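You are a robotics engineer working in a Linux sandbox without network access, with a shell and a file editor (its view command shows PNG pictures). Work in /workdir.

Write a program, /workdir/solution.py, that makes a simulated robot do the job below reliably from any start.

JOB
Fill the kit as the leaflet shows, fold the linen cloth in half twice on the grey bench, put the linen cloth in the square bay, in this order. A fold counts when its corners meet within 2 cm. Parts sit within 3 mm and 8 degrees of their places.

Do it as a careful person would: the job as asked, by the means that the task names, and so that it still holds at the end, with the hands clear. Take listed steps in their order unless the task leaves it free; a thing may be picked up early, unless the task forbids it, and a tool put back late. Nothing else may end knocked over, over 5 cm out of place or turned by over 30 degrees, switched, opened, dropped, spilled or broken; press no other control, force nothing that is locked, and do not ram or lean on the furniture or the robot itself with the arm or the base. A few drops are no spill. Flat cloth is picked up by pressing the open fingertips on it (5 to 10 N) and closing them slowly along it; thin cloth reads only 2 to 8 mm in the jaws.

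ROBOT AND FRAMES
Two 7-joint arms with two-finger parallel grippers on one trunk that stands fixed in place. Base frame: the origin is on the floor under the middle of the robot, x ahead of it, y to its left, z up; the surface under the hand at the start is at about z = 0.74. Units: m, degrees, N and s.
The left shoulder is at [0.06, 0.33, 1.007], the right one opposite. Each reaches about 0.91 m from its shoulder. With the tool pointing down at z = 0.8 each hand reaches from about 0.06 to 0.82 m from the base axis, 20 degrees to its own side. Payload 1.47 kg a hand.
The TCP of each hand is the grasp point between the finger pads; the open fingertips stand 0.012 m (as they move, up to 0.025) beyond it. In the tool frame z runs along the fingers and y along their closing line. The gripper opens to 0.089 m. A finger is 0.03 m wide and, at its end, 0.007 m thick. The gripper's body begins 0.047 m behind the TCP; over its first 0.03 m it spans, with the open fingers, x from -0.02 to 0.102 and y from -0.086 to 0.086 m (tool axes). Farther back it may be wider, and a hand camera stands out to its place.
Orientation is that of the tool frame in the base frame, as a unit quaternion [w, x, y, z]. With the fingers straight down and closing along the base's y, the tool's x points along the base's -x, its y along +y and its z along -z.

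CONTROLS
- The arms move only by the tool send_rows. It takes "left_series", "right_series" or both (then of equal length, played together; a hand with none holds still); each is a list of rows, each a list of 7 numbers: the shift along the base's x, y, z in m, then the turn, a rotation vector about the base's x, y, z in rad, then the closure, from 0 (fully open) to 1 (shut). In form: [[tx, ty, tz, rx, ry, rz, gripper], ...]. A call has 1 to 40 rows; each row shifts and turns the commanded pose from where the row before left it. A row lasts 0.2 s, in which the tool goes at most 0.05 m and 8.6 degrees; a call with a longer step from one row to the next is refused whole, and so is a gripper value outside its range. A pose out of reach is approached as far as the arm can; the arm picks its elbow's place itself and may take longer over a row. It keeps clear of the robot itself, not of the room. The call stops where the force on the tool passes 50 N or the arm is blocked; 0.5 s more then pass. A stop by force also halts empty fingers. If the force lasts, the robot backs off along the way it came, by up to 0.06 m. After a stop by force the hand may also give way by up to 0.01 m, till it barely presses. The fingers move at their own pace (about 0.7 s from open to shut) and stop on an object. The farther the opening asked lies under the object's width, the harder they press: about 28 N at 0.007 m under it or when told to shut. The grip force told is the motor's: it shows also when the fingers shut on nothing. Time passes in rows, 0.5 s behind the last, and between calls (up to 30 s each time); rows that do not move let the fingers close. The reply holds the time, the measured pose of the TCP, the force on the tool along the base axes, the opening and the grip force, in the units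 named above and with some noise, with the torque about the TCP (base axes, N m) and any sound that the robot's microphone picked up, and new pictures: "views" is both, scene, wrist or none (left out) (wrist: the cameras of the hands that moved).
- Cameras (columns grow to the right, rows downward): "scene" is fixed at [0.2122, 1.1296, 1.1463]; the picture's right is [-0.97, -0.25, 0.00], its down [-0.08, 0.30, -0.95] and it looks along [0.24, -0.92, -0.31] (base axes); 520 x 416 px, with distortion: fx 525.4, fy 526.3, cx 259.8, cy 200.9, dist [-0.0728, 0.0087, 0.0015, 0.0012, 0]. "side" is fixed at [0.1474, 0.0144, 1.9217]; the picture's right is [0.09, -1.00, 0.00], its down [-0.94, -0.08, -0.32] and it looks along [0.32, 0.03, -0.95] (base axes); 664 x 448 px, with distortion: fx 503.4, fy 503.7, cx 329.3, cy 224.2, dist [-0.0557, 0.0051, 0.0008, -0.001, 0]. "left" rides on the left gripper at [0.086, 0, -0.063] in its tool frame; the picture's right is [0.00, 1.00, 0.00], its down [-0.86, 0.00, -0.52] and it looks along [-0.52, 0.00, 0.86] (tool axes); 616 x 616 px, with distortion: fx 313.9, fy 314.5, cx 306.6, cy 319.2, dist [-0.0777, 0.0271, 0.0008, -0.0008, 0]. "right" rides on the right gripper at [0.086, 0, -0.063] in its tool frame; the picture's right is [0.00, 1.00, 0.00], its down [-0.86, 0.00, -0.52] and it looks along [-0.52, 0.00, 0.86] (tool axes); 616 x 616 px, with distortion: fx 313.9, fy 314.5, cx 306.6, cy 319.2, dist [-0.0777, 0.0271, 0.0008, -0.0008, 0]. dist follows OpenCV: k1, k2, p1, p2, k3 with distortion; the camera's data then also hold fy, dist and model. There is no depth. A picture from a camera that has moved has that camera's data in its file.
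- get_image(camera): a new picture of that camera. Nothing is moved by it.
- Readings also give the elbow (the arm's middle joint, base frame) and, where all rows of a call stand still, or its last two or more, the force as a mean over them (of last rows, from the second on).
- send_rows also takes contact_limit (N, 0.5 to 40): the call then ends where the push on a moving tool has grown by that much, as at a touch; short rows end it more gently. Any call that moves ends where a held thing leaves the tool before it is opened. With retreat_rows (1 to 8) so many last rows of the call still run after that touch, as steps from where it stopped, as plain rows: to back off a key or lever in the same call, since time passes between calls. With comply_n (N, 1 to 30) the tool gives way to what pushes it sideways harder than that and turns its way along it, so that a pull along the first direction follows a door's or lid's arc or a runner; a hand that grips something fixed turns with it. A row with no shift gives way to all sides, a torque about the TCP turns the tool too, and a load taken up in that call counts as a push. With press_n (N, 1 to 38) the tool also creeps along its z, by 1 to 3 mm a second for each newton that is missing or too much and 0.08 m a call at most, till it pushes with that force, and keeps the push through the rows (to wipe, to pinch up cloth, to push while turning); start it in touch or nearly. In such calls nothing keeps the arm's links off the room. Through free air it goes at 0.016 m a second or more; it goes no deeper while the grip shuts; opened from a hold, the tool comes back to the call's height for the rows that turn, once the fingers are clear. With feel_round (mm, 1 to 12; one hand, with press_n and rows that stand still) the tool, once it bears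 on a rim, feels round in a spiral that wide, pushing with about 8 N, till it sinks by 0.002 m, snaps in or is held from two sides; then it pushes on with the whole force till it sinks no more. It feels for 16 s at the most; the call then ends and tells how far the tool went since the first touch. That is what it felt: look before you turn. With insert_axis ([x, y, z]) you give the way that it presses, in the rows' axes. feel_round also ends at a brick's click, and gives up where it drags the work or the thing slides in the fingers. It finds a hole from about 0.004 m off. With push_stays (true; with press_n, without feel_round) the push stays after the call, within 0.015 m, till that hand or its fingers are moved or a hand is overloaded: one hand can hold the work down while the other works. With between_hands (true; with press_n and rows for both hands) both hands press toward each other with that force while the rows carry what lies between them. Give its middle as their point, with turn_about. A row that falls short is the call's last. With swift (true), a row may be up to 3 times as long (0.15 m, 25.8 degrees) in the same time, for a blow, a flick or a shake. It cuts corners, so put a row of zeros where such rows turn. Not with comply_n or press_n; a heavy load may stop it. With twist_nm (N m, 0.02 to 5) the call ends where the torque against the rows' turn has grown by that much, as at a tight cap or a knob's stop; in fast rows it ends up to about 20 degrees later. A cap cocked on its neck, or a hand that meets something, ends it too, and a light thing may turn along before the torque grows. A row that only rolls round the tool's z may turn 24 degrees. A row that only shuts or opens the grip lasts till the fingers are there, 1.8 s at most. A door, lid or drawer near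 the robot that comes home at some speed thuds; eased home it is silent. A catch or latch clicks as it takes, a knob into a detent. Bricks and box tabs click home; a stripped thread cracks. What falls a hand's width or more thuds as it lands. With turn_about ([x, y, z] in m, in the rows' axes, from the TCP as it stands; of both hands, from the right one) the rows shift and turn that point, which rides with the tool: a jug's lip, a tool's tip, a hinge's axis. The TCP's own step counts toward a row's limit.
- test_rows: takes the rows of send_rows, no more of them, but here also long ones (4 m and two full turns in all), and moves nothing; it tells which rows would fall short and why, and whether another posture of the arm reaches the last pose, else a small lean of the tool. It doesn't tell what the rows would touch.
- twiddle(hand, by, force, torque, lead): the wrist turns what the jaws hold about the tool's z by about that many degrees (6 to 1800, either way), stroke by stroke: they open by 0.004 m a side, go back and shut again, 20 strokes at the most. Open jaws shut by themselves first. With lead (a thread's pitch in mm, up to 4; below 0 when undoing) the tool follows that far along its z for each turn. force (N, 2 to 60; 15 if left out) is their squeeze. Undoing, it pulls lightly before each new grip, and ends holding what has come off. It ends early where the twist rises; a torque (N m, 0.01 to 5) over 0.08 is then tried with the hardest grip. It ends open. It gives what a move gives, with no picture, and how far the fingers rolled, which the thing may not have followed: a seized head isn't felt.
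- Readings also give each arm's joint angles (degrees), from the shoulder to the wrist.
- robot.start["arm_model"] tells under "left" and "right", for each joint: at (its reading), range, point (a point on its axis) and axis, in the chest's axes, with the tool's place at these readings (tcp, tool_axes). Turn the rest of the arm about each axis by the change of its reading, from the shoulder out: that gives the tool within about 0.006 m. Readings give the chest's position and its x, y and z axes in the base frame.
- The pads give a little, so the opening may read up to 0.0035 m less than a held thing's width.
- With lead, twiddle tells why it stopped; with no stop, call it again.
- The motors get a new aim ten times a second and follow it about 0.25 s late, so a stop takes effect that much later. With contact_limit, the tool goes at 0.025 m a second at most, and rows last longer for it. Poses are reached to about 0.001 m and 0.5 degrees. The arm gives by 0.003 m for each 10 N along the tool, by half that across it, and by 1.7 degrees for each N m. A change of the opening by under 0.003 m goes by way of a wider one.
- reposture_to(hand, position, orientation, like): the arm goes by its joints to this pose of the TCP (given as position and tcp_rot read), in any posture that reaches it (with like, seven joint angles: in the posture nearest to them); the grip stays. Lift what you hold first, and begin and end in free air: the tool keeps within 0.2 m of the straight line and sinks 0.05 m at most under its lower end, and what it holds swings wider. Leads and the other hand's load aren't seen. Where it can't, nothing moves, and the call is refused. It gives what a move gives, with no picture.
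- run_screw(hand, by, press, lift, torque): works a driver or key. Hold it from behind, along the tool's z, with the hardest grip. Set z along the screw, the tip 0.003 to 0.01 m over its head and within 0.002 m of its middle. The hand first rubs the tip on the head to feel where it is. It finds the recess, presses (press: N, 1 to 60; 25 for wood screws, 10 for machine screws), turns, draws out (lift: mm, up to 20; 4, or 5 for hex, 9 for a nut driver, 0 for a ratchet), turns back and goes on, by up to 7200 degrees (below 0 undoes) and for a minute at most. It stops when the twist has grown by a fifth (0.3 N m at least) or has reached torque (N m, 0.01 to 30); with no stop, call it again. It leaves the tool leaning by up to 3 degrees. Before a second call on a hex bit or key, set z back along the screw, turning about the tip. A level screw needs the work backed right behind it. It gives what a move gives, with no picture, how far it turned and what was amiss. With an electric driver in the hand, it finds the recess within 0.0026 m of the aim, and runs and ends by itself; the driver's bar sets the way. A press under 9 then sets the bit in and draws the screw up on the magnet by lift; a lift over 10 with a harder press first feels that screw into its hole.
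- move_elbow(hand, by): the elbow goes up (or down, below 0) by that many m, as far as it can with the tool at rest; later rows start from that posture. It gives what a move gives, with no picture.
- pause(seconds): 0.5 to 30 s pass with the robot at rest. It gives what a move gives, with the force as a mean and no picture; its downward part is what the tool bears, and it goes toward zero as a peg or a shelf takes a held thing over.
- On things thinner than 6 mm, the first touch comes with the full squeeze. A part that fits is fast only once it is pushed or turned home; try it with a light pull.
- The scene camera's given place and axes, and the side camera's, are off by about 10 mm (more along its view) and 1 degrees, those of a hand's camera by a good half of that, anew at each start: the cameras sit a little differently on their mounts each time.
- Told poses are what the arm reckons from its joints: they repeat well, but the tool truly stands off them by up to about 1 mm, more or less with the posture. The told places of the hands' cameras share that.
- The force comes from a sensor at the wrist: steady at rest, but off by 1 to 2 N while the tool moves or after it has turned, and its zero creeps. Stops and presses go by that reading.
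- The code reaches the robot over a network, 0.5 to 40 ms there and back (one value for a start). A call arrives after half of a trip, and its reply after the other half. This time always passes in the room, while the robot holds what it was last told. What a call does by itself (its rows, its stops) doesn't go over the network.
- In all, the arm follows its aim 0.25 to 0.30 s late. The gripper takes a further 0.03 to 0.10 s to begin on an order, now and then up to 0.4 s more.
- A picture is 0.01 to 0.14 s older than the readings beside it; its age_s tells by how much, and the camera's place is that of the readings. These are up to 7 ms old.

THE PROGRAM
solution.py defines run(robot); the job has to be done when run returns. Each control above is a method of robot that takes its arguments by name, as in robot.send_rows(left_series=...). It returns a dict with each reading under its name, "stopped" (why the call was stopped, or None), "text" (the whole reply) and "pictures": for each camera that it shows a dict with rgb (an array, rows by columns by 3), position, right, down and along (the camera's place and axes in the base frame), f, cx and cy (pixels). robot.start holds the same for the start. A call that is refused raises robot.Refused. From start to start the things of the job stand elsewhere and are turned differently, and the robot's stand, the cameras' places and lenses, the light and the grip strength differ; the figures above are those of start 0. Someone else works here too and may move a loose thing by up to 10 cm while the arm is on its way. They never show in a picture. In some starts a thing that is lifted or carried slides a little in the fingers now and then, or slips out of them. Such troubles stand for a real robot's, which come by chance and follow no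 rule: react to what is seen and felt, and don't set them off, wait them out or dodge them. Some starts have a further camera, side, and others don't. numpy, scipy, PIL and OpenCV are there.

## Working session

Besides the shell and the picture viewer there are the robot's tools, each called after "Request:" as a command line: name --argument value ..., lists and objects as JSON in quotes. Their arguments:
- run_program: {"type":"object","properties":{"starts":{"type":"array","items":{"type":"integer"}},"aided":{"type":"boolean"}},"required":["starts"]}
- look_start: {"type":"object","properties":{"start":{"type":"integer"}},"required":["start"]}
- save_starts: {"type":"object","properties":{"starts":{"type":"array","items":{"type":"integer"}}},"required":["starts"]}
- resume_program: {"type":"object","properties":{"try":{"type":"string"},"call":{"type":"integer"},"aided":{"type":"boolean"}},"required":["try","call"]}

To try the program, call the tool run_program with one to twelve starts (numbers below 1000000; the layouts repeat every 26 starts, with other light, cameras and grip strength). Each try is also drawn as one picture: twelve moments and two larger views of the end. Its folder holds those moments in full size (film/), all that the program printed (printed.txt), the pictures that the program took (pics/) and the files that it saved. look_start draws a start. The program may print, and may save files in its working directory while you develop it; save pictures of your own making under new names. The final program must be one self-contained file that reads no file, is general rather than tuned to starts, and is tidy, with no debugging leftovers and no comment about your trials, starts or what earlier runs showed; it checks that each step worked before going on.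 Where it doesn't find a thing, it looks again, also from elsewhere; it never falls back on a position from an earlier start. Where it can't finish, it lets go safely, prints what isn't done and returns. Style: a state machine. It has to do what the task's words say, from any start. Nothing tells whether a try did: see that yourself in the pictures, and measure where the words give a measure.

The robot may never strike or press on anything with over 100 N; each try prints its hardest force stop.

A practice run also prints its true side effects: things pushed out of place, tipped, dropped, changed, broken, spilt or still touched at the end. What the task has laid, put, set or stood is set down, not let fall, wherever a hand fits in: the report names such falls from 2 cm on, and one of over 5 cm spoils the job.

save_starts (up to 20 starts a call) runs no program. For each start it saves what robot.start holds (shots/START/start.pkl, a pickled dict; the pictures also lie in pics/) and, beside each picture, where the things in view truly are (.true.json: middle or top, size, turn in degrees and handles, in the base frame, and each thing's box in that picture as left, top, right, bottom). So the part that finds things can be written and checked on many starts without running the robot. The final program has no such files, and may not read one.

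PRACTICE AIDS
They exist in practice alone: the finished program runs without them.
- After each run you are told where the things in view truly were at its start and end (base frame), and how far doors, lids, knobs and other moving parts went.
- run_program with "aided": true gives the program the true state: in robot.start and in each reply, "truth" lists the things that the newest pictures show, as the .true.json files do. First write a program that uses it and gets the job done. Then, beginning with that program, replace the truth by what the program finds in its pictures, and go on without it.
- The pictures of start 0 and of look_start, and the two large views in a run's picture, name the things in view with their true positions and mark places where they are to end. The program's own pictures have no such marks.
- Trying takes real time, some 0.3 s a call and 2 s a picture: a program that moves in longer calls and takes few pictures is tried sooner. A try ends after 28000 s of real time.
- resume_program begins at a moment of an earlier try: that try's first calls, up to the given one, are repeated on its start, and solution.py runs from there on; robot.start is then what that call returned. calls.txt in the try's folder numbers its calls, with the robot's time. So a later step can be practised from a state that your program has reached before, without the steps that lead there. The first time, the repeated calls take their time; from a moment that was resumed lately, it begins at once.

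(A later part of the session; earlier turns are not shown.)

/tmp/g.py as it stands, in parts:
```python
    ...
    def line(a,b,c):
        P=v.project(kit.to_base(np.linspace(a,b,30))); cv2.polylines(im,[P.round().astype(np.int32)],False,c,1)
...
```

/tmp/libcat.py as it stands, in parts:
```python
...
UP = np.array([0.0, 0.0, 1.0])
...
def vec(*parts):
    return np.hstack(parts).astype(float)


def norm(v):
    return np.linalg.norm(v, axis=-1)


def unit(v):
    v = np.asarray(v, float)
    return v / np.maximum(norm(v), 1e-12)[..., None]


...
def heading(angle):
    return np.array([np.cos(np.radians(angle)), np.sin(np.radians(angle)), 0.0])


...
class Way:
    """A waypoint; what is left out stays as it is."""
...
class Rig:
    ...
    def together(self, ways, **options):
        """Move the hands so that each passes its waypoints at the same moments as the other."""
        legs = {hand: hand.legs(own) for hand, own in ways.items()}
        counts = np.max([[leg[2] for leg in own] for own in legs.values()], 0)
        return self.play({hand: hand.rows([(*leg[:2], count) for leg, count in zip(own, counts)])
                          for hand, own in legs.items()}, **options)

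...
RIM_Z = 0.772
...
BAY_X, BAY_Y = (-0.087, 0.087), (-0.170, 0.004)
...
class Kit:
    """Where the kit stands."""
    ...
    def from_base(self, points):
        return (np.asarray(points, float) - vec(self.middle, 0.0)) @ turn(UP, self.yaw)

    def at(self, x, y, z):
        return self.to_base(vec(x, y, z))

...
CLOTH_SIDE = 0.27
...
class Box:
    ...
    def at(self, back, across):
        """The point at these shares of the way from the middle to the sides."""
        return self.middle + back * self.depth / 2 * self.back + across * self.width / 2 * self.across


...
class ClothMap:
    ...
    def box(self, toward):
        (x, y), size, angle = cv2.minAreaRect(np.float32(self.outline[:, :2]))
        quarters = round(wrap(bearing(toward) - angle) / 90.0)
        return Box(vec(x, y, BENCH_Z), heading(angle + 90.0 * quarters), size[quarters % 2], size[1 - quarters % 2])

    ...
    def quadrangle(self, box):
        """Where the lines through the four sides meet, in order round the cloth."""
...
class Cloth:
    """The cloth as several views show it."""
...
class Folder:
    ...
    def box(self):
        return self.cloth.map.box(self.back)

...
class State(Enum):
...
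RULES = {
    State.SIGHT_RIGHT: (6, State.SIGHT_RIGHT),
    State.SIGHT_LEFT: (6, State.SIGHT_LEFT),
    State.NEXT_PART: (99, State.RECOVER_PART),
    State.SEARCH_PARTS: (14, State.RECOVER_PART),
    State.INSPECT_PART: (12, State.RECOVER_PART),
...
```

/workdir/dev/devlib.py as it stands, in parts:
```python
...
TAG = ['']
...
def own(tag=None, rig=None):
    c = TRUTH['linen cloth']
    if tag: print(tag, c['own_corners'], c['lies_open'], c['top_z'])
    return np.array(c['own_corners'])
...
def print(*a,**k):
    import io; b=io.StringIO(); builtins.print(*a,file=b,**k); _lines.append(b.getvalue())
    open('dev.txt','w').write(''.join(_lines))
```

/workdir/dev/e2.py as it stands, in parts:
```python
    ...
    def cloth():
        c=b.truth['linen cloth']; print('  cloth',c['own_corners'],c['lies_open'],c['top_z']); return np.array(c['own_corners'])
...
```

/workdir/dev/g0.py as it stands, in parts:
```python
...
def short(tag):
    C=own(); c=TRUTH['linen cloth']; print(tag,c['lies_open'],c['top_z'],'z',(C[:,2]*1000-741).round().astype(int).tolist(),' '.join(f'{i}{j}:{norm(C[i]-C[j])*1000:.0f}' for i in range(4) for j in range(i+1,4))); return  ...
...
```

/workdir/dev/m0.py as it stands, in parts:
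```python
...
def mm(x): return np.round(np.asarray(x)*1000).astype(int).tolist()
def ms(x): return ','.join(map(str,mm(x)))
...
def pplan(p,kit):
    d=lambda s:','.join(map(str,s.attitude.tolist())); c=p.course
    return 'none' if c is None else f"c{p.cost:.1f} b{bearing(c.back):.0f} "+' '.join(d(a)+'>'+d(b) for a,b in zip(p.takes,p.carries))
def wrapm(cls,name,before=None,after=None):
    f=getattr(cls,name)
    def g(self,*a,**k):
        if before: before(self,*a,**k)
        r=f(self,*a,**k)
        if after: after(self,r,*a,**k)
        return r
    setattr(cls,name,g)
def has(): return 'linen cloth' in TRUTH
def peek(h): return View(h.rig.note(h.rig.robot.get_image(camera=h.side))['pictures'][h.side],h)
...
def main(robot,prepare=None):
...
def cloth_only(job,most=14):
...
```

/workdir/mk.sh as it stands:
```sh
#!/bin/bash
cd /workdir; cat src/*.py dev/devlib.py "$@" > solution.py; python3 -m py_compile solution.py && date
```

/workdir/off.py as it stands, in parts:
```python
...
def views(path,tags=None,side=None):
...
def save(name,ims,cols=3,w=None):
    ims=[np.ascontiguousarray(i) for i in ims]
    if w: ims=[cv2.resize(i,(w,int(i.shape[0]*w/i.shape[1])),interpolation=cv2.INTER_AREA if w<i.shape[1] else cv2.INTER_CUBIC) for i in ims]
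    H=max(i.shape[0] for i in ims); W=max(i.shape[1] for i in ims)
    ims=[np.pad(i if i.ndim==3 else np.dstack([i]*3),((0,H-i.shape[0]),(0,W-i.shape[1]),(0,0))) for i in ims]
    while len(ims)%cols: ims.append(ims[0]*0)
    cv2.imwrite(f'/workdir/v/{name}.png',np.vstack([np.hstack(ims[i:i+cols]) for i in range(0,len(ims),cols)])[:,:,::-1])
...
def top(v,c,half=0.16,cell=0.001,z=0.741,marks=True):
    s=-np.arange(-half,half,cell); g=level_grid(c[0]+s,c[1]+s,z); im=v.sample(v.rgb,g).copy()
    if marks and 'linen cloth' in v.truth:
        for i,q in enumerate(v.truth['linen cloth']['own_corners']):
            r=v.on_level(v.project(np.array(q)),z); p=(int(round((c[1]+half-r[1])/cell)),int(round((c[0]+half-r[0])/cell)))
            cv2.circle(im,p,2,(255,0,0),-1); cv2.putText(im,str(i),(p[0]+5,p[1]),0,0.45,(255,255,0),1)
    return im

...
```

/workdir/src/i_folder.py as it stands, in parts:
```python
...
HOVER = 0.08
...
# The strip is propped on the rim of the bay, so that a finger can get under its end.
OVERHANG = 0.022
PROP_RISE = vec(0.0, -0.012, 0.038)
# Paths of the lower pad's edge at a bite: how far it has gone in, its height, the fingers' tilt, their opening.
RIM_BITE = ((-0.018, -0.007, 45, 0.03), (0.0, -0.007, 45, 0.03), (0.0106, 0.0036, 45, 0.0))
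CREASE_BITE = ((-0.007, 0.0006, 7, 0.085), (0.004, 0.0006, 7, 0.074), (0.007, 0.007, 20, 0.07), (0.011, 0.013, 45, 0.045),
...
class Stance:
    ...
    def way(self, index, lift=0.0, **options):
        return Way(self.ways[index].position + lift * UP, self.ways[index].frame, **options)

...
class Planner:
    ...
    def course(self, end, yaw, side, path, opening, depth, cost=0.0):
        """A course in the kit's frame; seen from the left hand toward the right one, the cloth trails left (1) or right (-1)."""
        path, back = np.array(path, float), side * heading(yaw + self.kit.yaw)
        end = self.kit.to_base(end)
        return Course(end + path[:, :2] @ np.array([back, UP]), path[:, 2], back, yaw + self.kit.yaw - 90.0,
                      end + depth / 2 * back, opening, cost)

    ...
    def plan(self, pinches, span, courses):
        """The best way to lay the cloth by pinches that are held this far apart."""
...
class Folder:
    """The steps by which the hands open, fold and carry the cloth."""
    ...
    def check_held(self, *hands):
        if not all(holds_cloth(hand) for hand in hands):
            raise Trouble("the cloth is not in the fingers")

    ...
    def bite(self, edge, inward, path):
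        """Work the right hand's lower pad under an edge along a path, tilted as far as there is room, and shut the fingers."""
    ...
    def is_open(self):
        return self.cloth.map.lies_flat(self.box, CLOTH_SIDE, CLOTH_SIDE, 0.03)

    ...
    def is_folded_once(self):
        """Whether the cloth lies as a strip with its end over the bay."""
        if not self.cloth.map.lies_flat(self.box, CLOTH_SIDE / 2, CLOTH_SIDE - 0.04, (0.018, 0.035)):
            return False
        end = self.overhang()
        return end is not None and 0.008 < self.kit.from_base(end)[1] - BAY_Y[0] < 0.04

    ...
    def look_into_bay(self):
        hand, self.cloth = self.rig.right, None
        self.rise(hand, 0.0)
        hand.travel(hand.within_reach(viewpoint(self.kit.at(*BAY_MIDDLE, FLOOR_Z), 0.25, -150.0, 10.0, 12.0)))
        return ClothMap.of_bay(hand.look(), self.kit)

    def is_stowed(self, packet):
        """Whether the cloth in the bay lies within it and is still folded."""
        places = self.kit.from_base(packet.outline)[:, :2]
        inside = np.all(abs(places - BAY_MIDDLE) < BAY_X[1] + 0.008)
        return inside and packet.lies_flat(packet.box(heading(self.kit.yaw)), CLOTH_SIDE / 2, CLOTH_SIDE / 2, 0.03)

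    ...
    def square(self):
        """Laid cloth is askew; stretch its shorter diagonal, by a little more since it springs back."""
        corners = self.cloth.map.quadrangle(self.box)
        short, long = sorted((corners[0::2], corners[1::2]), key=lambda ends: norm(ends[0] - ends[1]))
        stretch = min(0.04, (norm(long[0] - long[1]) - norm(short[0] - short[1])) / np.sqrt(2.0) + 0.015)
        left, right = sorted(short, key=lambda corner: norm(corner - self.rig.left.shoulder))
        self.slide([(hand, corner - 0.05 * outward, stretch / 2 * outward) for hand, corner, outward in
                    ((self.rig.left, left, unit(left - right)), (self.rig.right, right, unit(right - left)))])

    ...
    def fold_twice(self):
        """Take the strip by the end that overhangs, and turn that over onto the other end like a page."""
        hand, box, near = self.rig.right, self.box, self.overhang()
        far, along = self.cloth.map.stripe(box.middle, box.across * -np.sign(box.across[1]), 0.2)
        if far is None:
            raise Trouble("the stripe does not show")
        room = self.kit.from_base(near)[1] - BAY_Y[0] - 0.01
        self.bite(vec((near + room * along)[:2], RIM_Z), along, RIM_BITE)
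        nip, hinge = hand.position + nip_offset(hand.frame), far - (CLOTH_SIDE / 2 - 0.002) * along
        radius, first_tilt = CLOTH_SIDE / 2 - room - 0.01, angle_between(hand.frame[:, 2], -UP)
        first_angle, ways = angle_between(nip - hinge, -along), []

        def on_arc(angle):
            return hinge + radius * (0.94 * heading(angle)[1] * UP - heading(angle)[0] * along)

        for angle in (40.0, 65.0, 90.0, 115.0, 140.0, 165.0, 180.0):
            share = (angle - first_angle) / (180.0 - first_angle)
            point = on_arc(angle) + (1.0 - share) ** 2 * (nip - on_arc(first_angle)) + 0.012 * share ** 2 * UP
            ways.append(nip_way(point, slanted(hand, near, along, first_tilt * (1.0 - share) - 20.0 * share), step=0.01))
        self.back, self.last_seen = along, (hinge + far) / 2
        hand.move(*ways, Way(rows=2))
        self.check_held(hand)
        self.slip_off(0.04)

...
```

View /workdir/v/a.png

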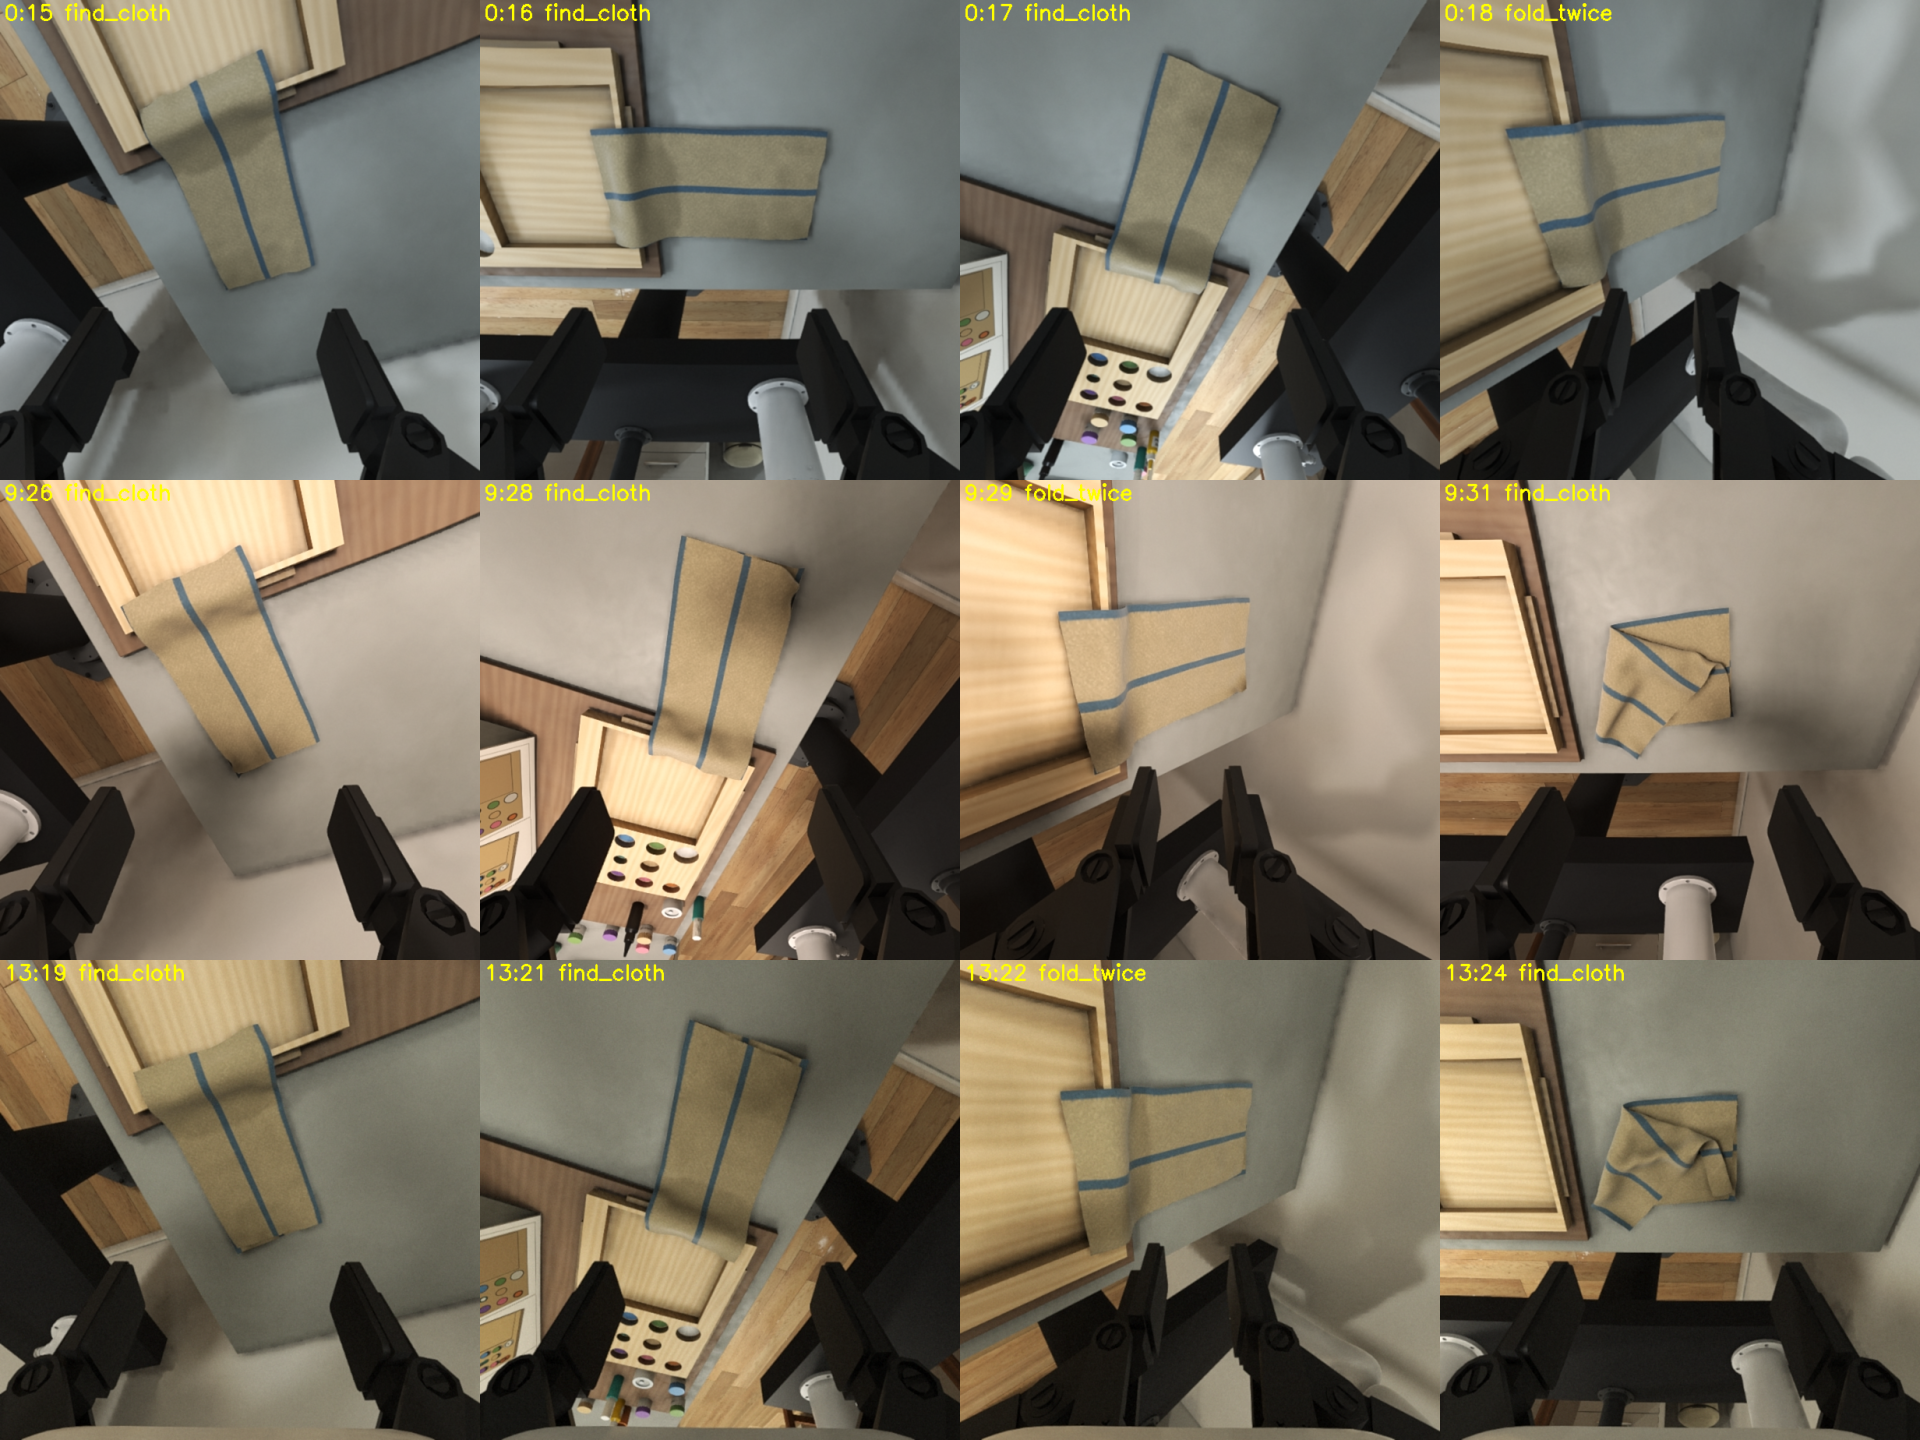

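```bash
cd /workdir && for s in 2 5 13 22; do echo == $s; grep -v CAL runs/100_start$s/dev.txt | cut -c1-130 | head -22; done; for d in runs/100_* runs/021_*; do echo $d $(stat -c %w $d | cut -c12-19) $(stat -c %y $d/log.pkl | cut -c12-19) $(tail -1 $d/calls.txt | cut -c1-50); done; ls runs/100_start0; sed -n 290,306p src/i_folder.py
```

```text
== 2
  a0.26 123x229 f0.67 S91/c3:2 S91/c0:2 p59/c2:29 p37/c1:62
35 open_cloth
   c1.6 b12 180,0,15>180,0,15 0,0,15>0,0,15 jaw 2.1 6.7
  a0.96 270x282 f0.92 skew 11 true 15 err 19,6,5,10
92 square_cloth
  a0.97 270x276 f0.95 skew -10 true -2 err 16,7,7,8
129 fold_once
   c2.0 b0 0,0,0>0,0,0 0,0,-15>0,0,-15 jaw 2.3 2.3
  a0.41 142x221 f0.95 STRIP 23 al -1 bk 0 01 al 2 bk 5 z 2,10,20,20
   overhang 10,25,-15
202 fold_twice
FOLD_TWICE: the cloth is not in the fingers
213 recover_cloth
  a0.41 142x221 f0.95 STRIP 23 al -1 bk 1 01 al 2 bk 5 z 2,10,20,19
   overhang 13,25,-16
227 fold_twice
FOLD_TWICE: the cloth is not in the fingers
239 recover_cloth
  a0.41 142x221 f0.94 STRIP 23 al -1 bk 0 01 al 2 bk 5 z 2,10,20,20
   overhang 13,27,-17
253 fold_twice
FOLD_TWICE: the cloth is not in the fingers
== 5
  a0.26 207x151 f0.61 S81/c3:1 p73/c2:63 S73/c0:2 p56/c0:51
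34 open_cloth
   c1.1 b180 180,0,30>180,0,30 0,0,0>0,0,0 jaw 1.9 3.1
  a0.83 259x278 f0.83 p95/c2:3 p84/c3:16 p74/c1:2 p62/c0:11
99 open_cloth
   c1.1 b180 180,0,30>180,0,30 0,0,0>0,0,0 jaw 1.9 2.8
  a0.95 276x270 f0.93 skew 16 true 23 err 5,1,4,24
168 square_cloth
  a0.91 269x265 f0.93 skew -15 true 1 err 7,3,2,27
203 fold_once
   c0.0 b180 0,0,0>0,0,0 0,0,0>0,0,0 jaw 1.9 3.7
  a0.37 144x207 f0.91 p73/c3:16 p51/c3:129
275 open_cloth
275 drape_cloth
   c0.0 b180 0,0,0>0,0,0 jaw 3.7
  a0.50 268x186 f0.74 p83/c1:2 p80/c2:6 p47/c3:101 p43/c1:124
328 open_cloth
328 drape_cloth
   c0.0 b180 0,0,0>0,0,0 jaw 1.9
  a0.39 361x126 f0.63 S79/c0:4 p50/c3:101 p47/c2:40 p38/c2:9
382 open_cloth
382 drape_cloth
== 13
SIGHT_RIGHT: the kit does not show
FIND_CLOTH: the cloth lies at the edge of the pictures
  a0.27 211x143 f0.64 S84/c3:1 S73/c0:11 p61/c2:41 p40/c2:58
51 open_cloth
   c1.4 b-180 180,-15,30>180,-15,30 0,0,0>0,0,0 jaw 2.1 2.8
  a0.99 273x274 f0.96 skew -1 true -1 err 17,7,3,17
118 square_cloth
  a0.97 271x277 f0.94 skew 11 true 8 err 16,5,4,15
154 fold_once
   c0.0 b-180 0,0,0>0,0,0 0,0,0>0,0,0 jaw 2.1 2.1
  a0.41 142x232 f0.91 STRIP 01 al -9 bk 4 23 al 10 bk -2 z 8,4,32,32
   overhang -36,23,-14
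218 fold_twice
   bite 3.8 at -35,-160 dir -85
  a0.33 203x174 f0.68 S81/c2:132 S80/c3:3 S70/c3:63 p69/c0:4
258 drape_cloth
   c0.5 b-180 0,0,15>0,0,15 jaw 0.0
DRAPE_CLOTH: the cloth is not in the fingers
277 recover_cloth
  a0.32 215x163 f0.67 S79/c3:3 p78/c0:2 p68/c2:122 S66/c3:64
291 open_cloth
   c2.3 b-180 180,-15,42>180,-15,30 180,0,0>180,0,0 jaw 2.1 2.4
== 22
  a0.28 205x152 f0.65 S92/c0:2 S82/c3:2 p66/c2:63 p45/c1:44
34 open_cloth
  a0.30 240x147 f0.62 S88/c0:2 S84/c3:2 p75/c0:48 p62/c2:66
60 open_cloth
   c6.4 b-156 180,-15,42>180,0,42 0,0,-15>0,0,-15 jaw 2.3 2.3
  a0.84 263x275 f0.84 p97/c2:2 p80/c0:46 p78/c0:7 p78/c1:2
139 open_cloth
   c6.0 b-168 180,0,42>180,15,42 180,0,0>180,0,0 jaw 2.0 2.0
  a0.99 275x276 f0.95 skew 11 true 10 err 14,16,8,2
213 square_cloth
  a0.95 271x272 f0.94 skew -14 true -10 err 13,17,3,4
254 fold_once
   c1.5 b180 180,0,30>180,0,30 0,0,0>0,0,0 jaw 2.0 2.0
  a0.42 152x237 f0.85 STRIP 01 al -12 bk -6 23 al 16 bk -35 z 11,0,38,40
322 open_cloth
322 drape_cloth
   c0.1 b180 0,0,0>0,0,0 jaw 2.0
  a0.45 282x139 f0.84 p83/c2:8 S81/c3:3 p62/c2:92 S54/c0:15
378 open_cloth
  a0.49 291x137 f0.89 p83/c2:9 S82/c0:3 S71/c3:2 p18/c2:86
405 open_cloth
   c6.3 b-156 180,0,42>180,0,42 0,0,-15>0,0,-15 jaw 2.0 2.0
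runs/100_start0 12:25:29 12:35:05 191 375.9 s send_rows
runs/100_start13 12:25:28 12:41:04 216 473.1 s send_rows
runs/100_start2 12:25:27 12:34:36 191 350.4 s send_rows
runs/100_start22 12:25:29 12:39:37 219 505.9 s send_rows
runs/100_start5 12:25:30 12:43:01 220 529.4 s send_rows
runs/100_start9 12:25:27 12:41:32 218 536.3 s send_rows
runs/021_start1 02:10:05 02:17:43 199 390.6 s get_image
runs/021_start14 02:10:13 02:16:05 174 331.9 s get_image
runs/021_start18 02:10:12 02:17:35 230 442.9 s get_image
runs/021_start2 02:10:08 02:16:39 195 371.5 s get_image
runs/021_start25 02:10:06 02:16:53 189 368.6 s get_image
runs/021_start31 02:10:06 02:17:22 194 383.9 s get_image
calls.txt
dev.txt
film
film.png
log.pkl
pics
printed.txt
solution.py
            raise Trouble("the cloth is not in the fingers")

    def pinch(self, plan):
        """Press the open fingertips on the cloth and close them slowly along it."""
        if plan.course is None:
            raise Trouble("the hands cannot get at the cloth")
        last = plan.pinches[-1]
        self.approach(plan.pinches, plan.takes)
        if self.cloth:
            self.check_unmoved(last.hand, last.point)
        downs = {take.hand: take.way(0, 0.005, step=0.015) for take in plan.takes}
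        for down in downs.values():
            down.position += (TIP_BEYOND_TCP - tip_beyond(last.opening)) * down.frame[:, 2]
        self.rig.together({hand: [down] for hand, down in downs.items()})
        closing = [Way(rows=6), Way(closure=closure_for(HOLD_OPENING), rows=int(last.opening / 0.0035)), Way(rows=3)]
        self.rig.together({hand: closing for hand in downs}, press_n=PINCH_FORCE, insert_axis=DOWNWARD)
```

```bash
cd /workdir && cat > /tmp/a.py <<F
from off import *
ims=[]
for s in (0,2,5,9,13,22):
    r='100_start%d'%s; V=views(r)
    cal=eval([l for l in open(f'runs/{r}/dev.txt') if l.startswith('CAL')][0][4:]); kit=Kit(np.array(cal[0]),cal[1])
    for v in V: v.hand.colour_cast=np.array(cal[3])
    k=[i for i,v in enumerate(V) if v.tag.startswith('fold_once')][0]
    for a in (k-6,k-3):
        cl=Cloth(V[a:a+3],kit); m=cl.map; b=m.box(heading(180)); Q=m.quadrangle(b)
        half,cell=0.17,0.00085; c=m.middle; im=top(V[a+1],c,half,cell); f=lambda r:(int(round((c[1]+half-r[1])/cell)),int(round((c[0]+half-r[0])/cell)))
        for i in range(4): cv2.line(im,f(Q[i]),f(Q[i-1]),(0,255,0),1)
        cv2.putText(im,str(s),(5,20),0,0.7,(255,255,0),2); ims.append(im)
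save('a',ims,4)
F
./py /tmp/a.py
```

```text
(no output)
```

View /workdir/v/a.png

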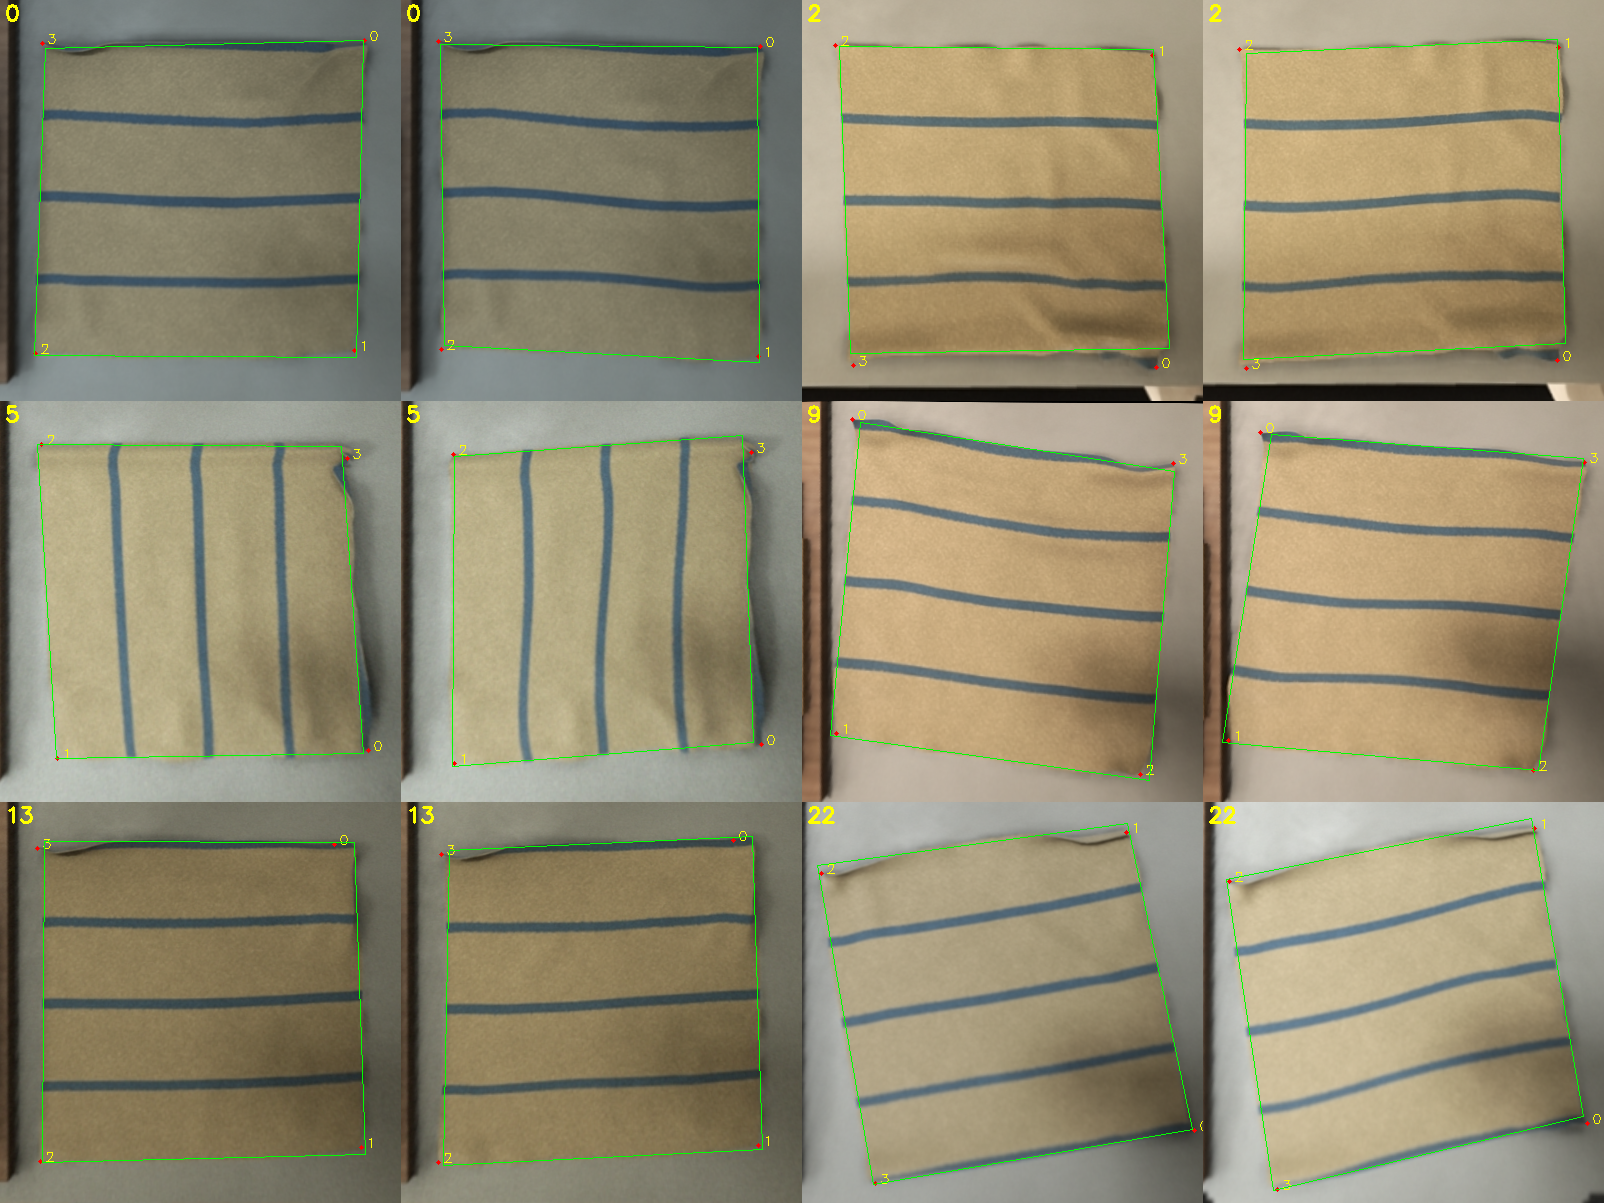

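```bash
cd /workdir && cat >> off.py <<F

def loadrun(r):
    V=views(r); cal=eval([l for l in open(f'/workdir/runs/{r}/dev.txt') if l.startswith('CAL')][0][4:]); kit=Kit(np.array(cal[0]),cal[1])
    for v in V: v.hand.colour_cast=np.array(cal[3])
    return V,kit
F
cat > /tmp/a.py <<F
from off import *
ims=[]
for s in (0,2,5,9,13,22):
    V,kit=loadrun('100_start%d'%s)
    k=[i for i,v in enumerate(V) if v.tag.startswith('fold_once')][0]
    im=top(V[k+2],kit.at(-0.02,-0.28,0),0.16,0.0006)[100:-100]
    cv2.putText(im,str(s),(5,20),0,0.7,(255,255,0),2); ims.append(im)
save('a',ims,3)
F
./py /tmp/a.py
```

```text
(no output)
```

View /workdir/v/a.png

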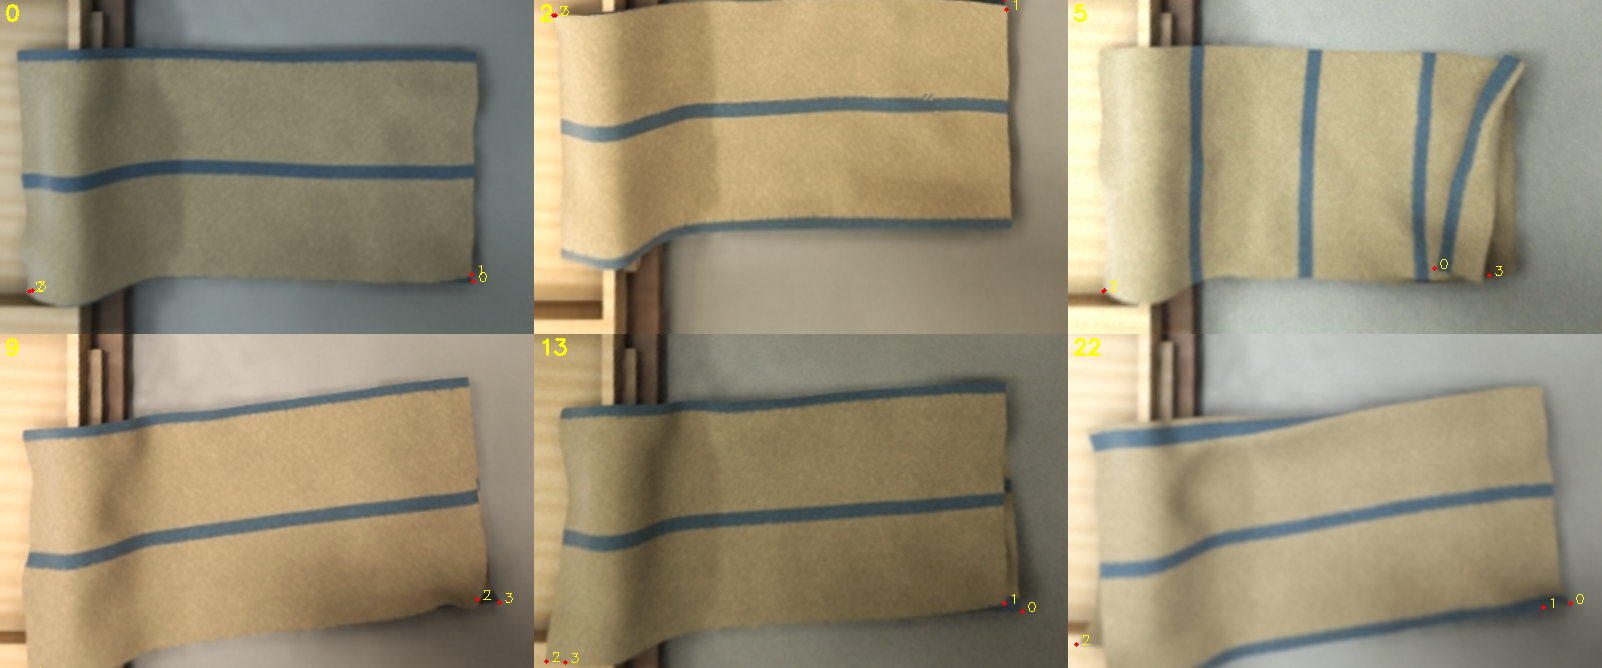

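```bash
cd /workdir && python3 - <<'E'
import re
p='src/i_folder.py'; s=open(p).read()
s=s.replace("OVERHANG = 0.022","OVERHANG = 0.011")
s=s.replace("RIM_BITE = ((-0.018, -0.007, 45, 0.03), (0.0, -0.007, 45, 0.03), (0.0106, 0.0036, 45, 0.0))",
"RIM_BITE = ((-0.028, -0.0085, 45, 0.034), (-0.004, -0.0085, 45, 0.034), (-0.004, 0.0, 45, 0.03), (0.004, 0.009, 45, 0.005),\n            (0.005, 0.01, 45, 0.0))")
s=s.replace("""        room = self.kit.from_base(near)[1] - BAY_Y[0] - 0.01
        self.bite(vec((near + room * along)[:2], RIM_Z), along, RIM_BITE)
""","""        overhang = self.kit.from_base(near)[1] - BAY_Y[0]
        self.bite(vec((near + overhang * along)[:2], RIM_Z), along, RIM_BITE)
""")
s=s.replace("radius, first_tilt = CLOTH_SIDE / 2 - room - 0.01,","radius, first_tilt = CLOTH_SIDE / 2 - overhang,")
s=s.replace("(0.018, 0.035)):","(0.022, 0.035)):").replace("0.008 < self.kit.from_base(end)[1] - BAY_Y[0] < 0.04","0.004 < self.kit.from_base(end)[1] - BAY_Y[0] < 0.04")
s=s.replace("""        stretch = min(0.04, (norm(long[0] - long[1]) - norm(short[0] - short[1])) / np.sqrt(2.0) + 0.015)
""","""        skew = (norm(long[0] - long[1]) - norm(short[0] - short[1])) / np.sqrt(2.0)
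        if skew < 0.007:
            return
        stretch = min(0.04, skew + 0.007)
""")
open(p,'w').write(s)
E
cat > dev/m2.py <<'E'
def pairs(F,h):
    peek(h); C=F.kit.from_base(own()); o=np.argsort(C[:,1]); P=[sorted(o[:2]),sorted(o[2:])]
    if P[0][0]==0 and P[0][1]==1 or P[1]==[0,1]: P=[(p if p[0]==0 else p[::-1]) for p in P]
    return ' '.join(f'({ms(C[i]-C[j])})' for i,j in P)
def draw2(self,plan,first=0,last=-1):
    hands=[c.hand for c in plan.carries]; self.check_held(*hands)
    self.rig.together({c.hand:[Way(c.hand.position+HOVER*UP,step=0.015),c.way(first,step=0.02),Way(rows=5)] for c in plan.carries})
    self.check_held(*hands); f1=TAG[0].startswith('fold_once')
    if not first: print('  ',pplan(plan,self.kit),'jaw',' '.join(f'{h.opening*1000:.1f}' for h in hands))
    if f1: a=pairs(self,self.rig.right)
    self.back,self.last_seen=plan.course.back,plan.course.middle
    self.rig.together({c.hand:[*(replace(w,step=0.015) for w in c.ways[first+1:last]),Way(rows=2)] for c in plan.carries})
    if f1:
        print('   hang',a,'laid',pairs(self,self.rig.right),'jaw',' '.join(f'{h.opening*1000:.1f}' for h in hands))
        if first: peek(self.rig.left)
Folder.draw=draw2
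def _looked2(F,r):
    b=F.box
    if F.is_open() and has():
        C=own(); Q=F.cloth.map.quadrangle(b); Q=F.kit.from_base(Q[[norm(Q-c).argmin() for c in C]]); e=unit(Q[0]-Q[3]+Q[1]-Q[2]); e*=np.sign(e[1])
        print('   shear03-12',mm((Q[0]+Q[3]-Q[1]-Q[2])/2@e))
wrapm(Folder,'look',after=_looked2)
def prep(job):
    cloth_only(job,8)
    def cb():
        job.folder.is_stowed(job.folder.look_into_bay()); return State.END
    job.check_bay=cb
    for s,n in ((State.FOLD_ONCE,1),(State.FOLD_TWICE,1),(State.STOW_CLOTH,2),(State.OPEN_CLOTH,4),(State.DRAPE_CLOTH,1)): RULES[s]=(n,RULES[s][1])
    for n in ('open_cloth','drape_cloth'):
        def w(f): return lambda: State.END if job.visits[State.FOLD_ONCE,None] else f()
        setattr(job,n,w(getattr(job,n)))
def run(robot): main(robot,prep)
E
./mk.sh dev/m0.py dev/m2.py
```

```text
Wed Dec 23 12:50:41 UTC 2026
```

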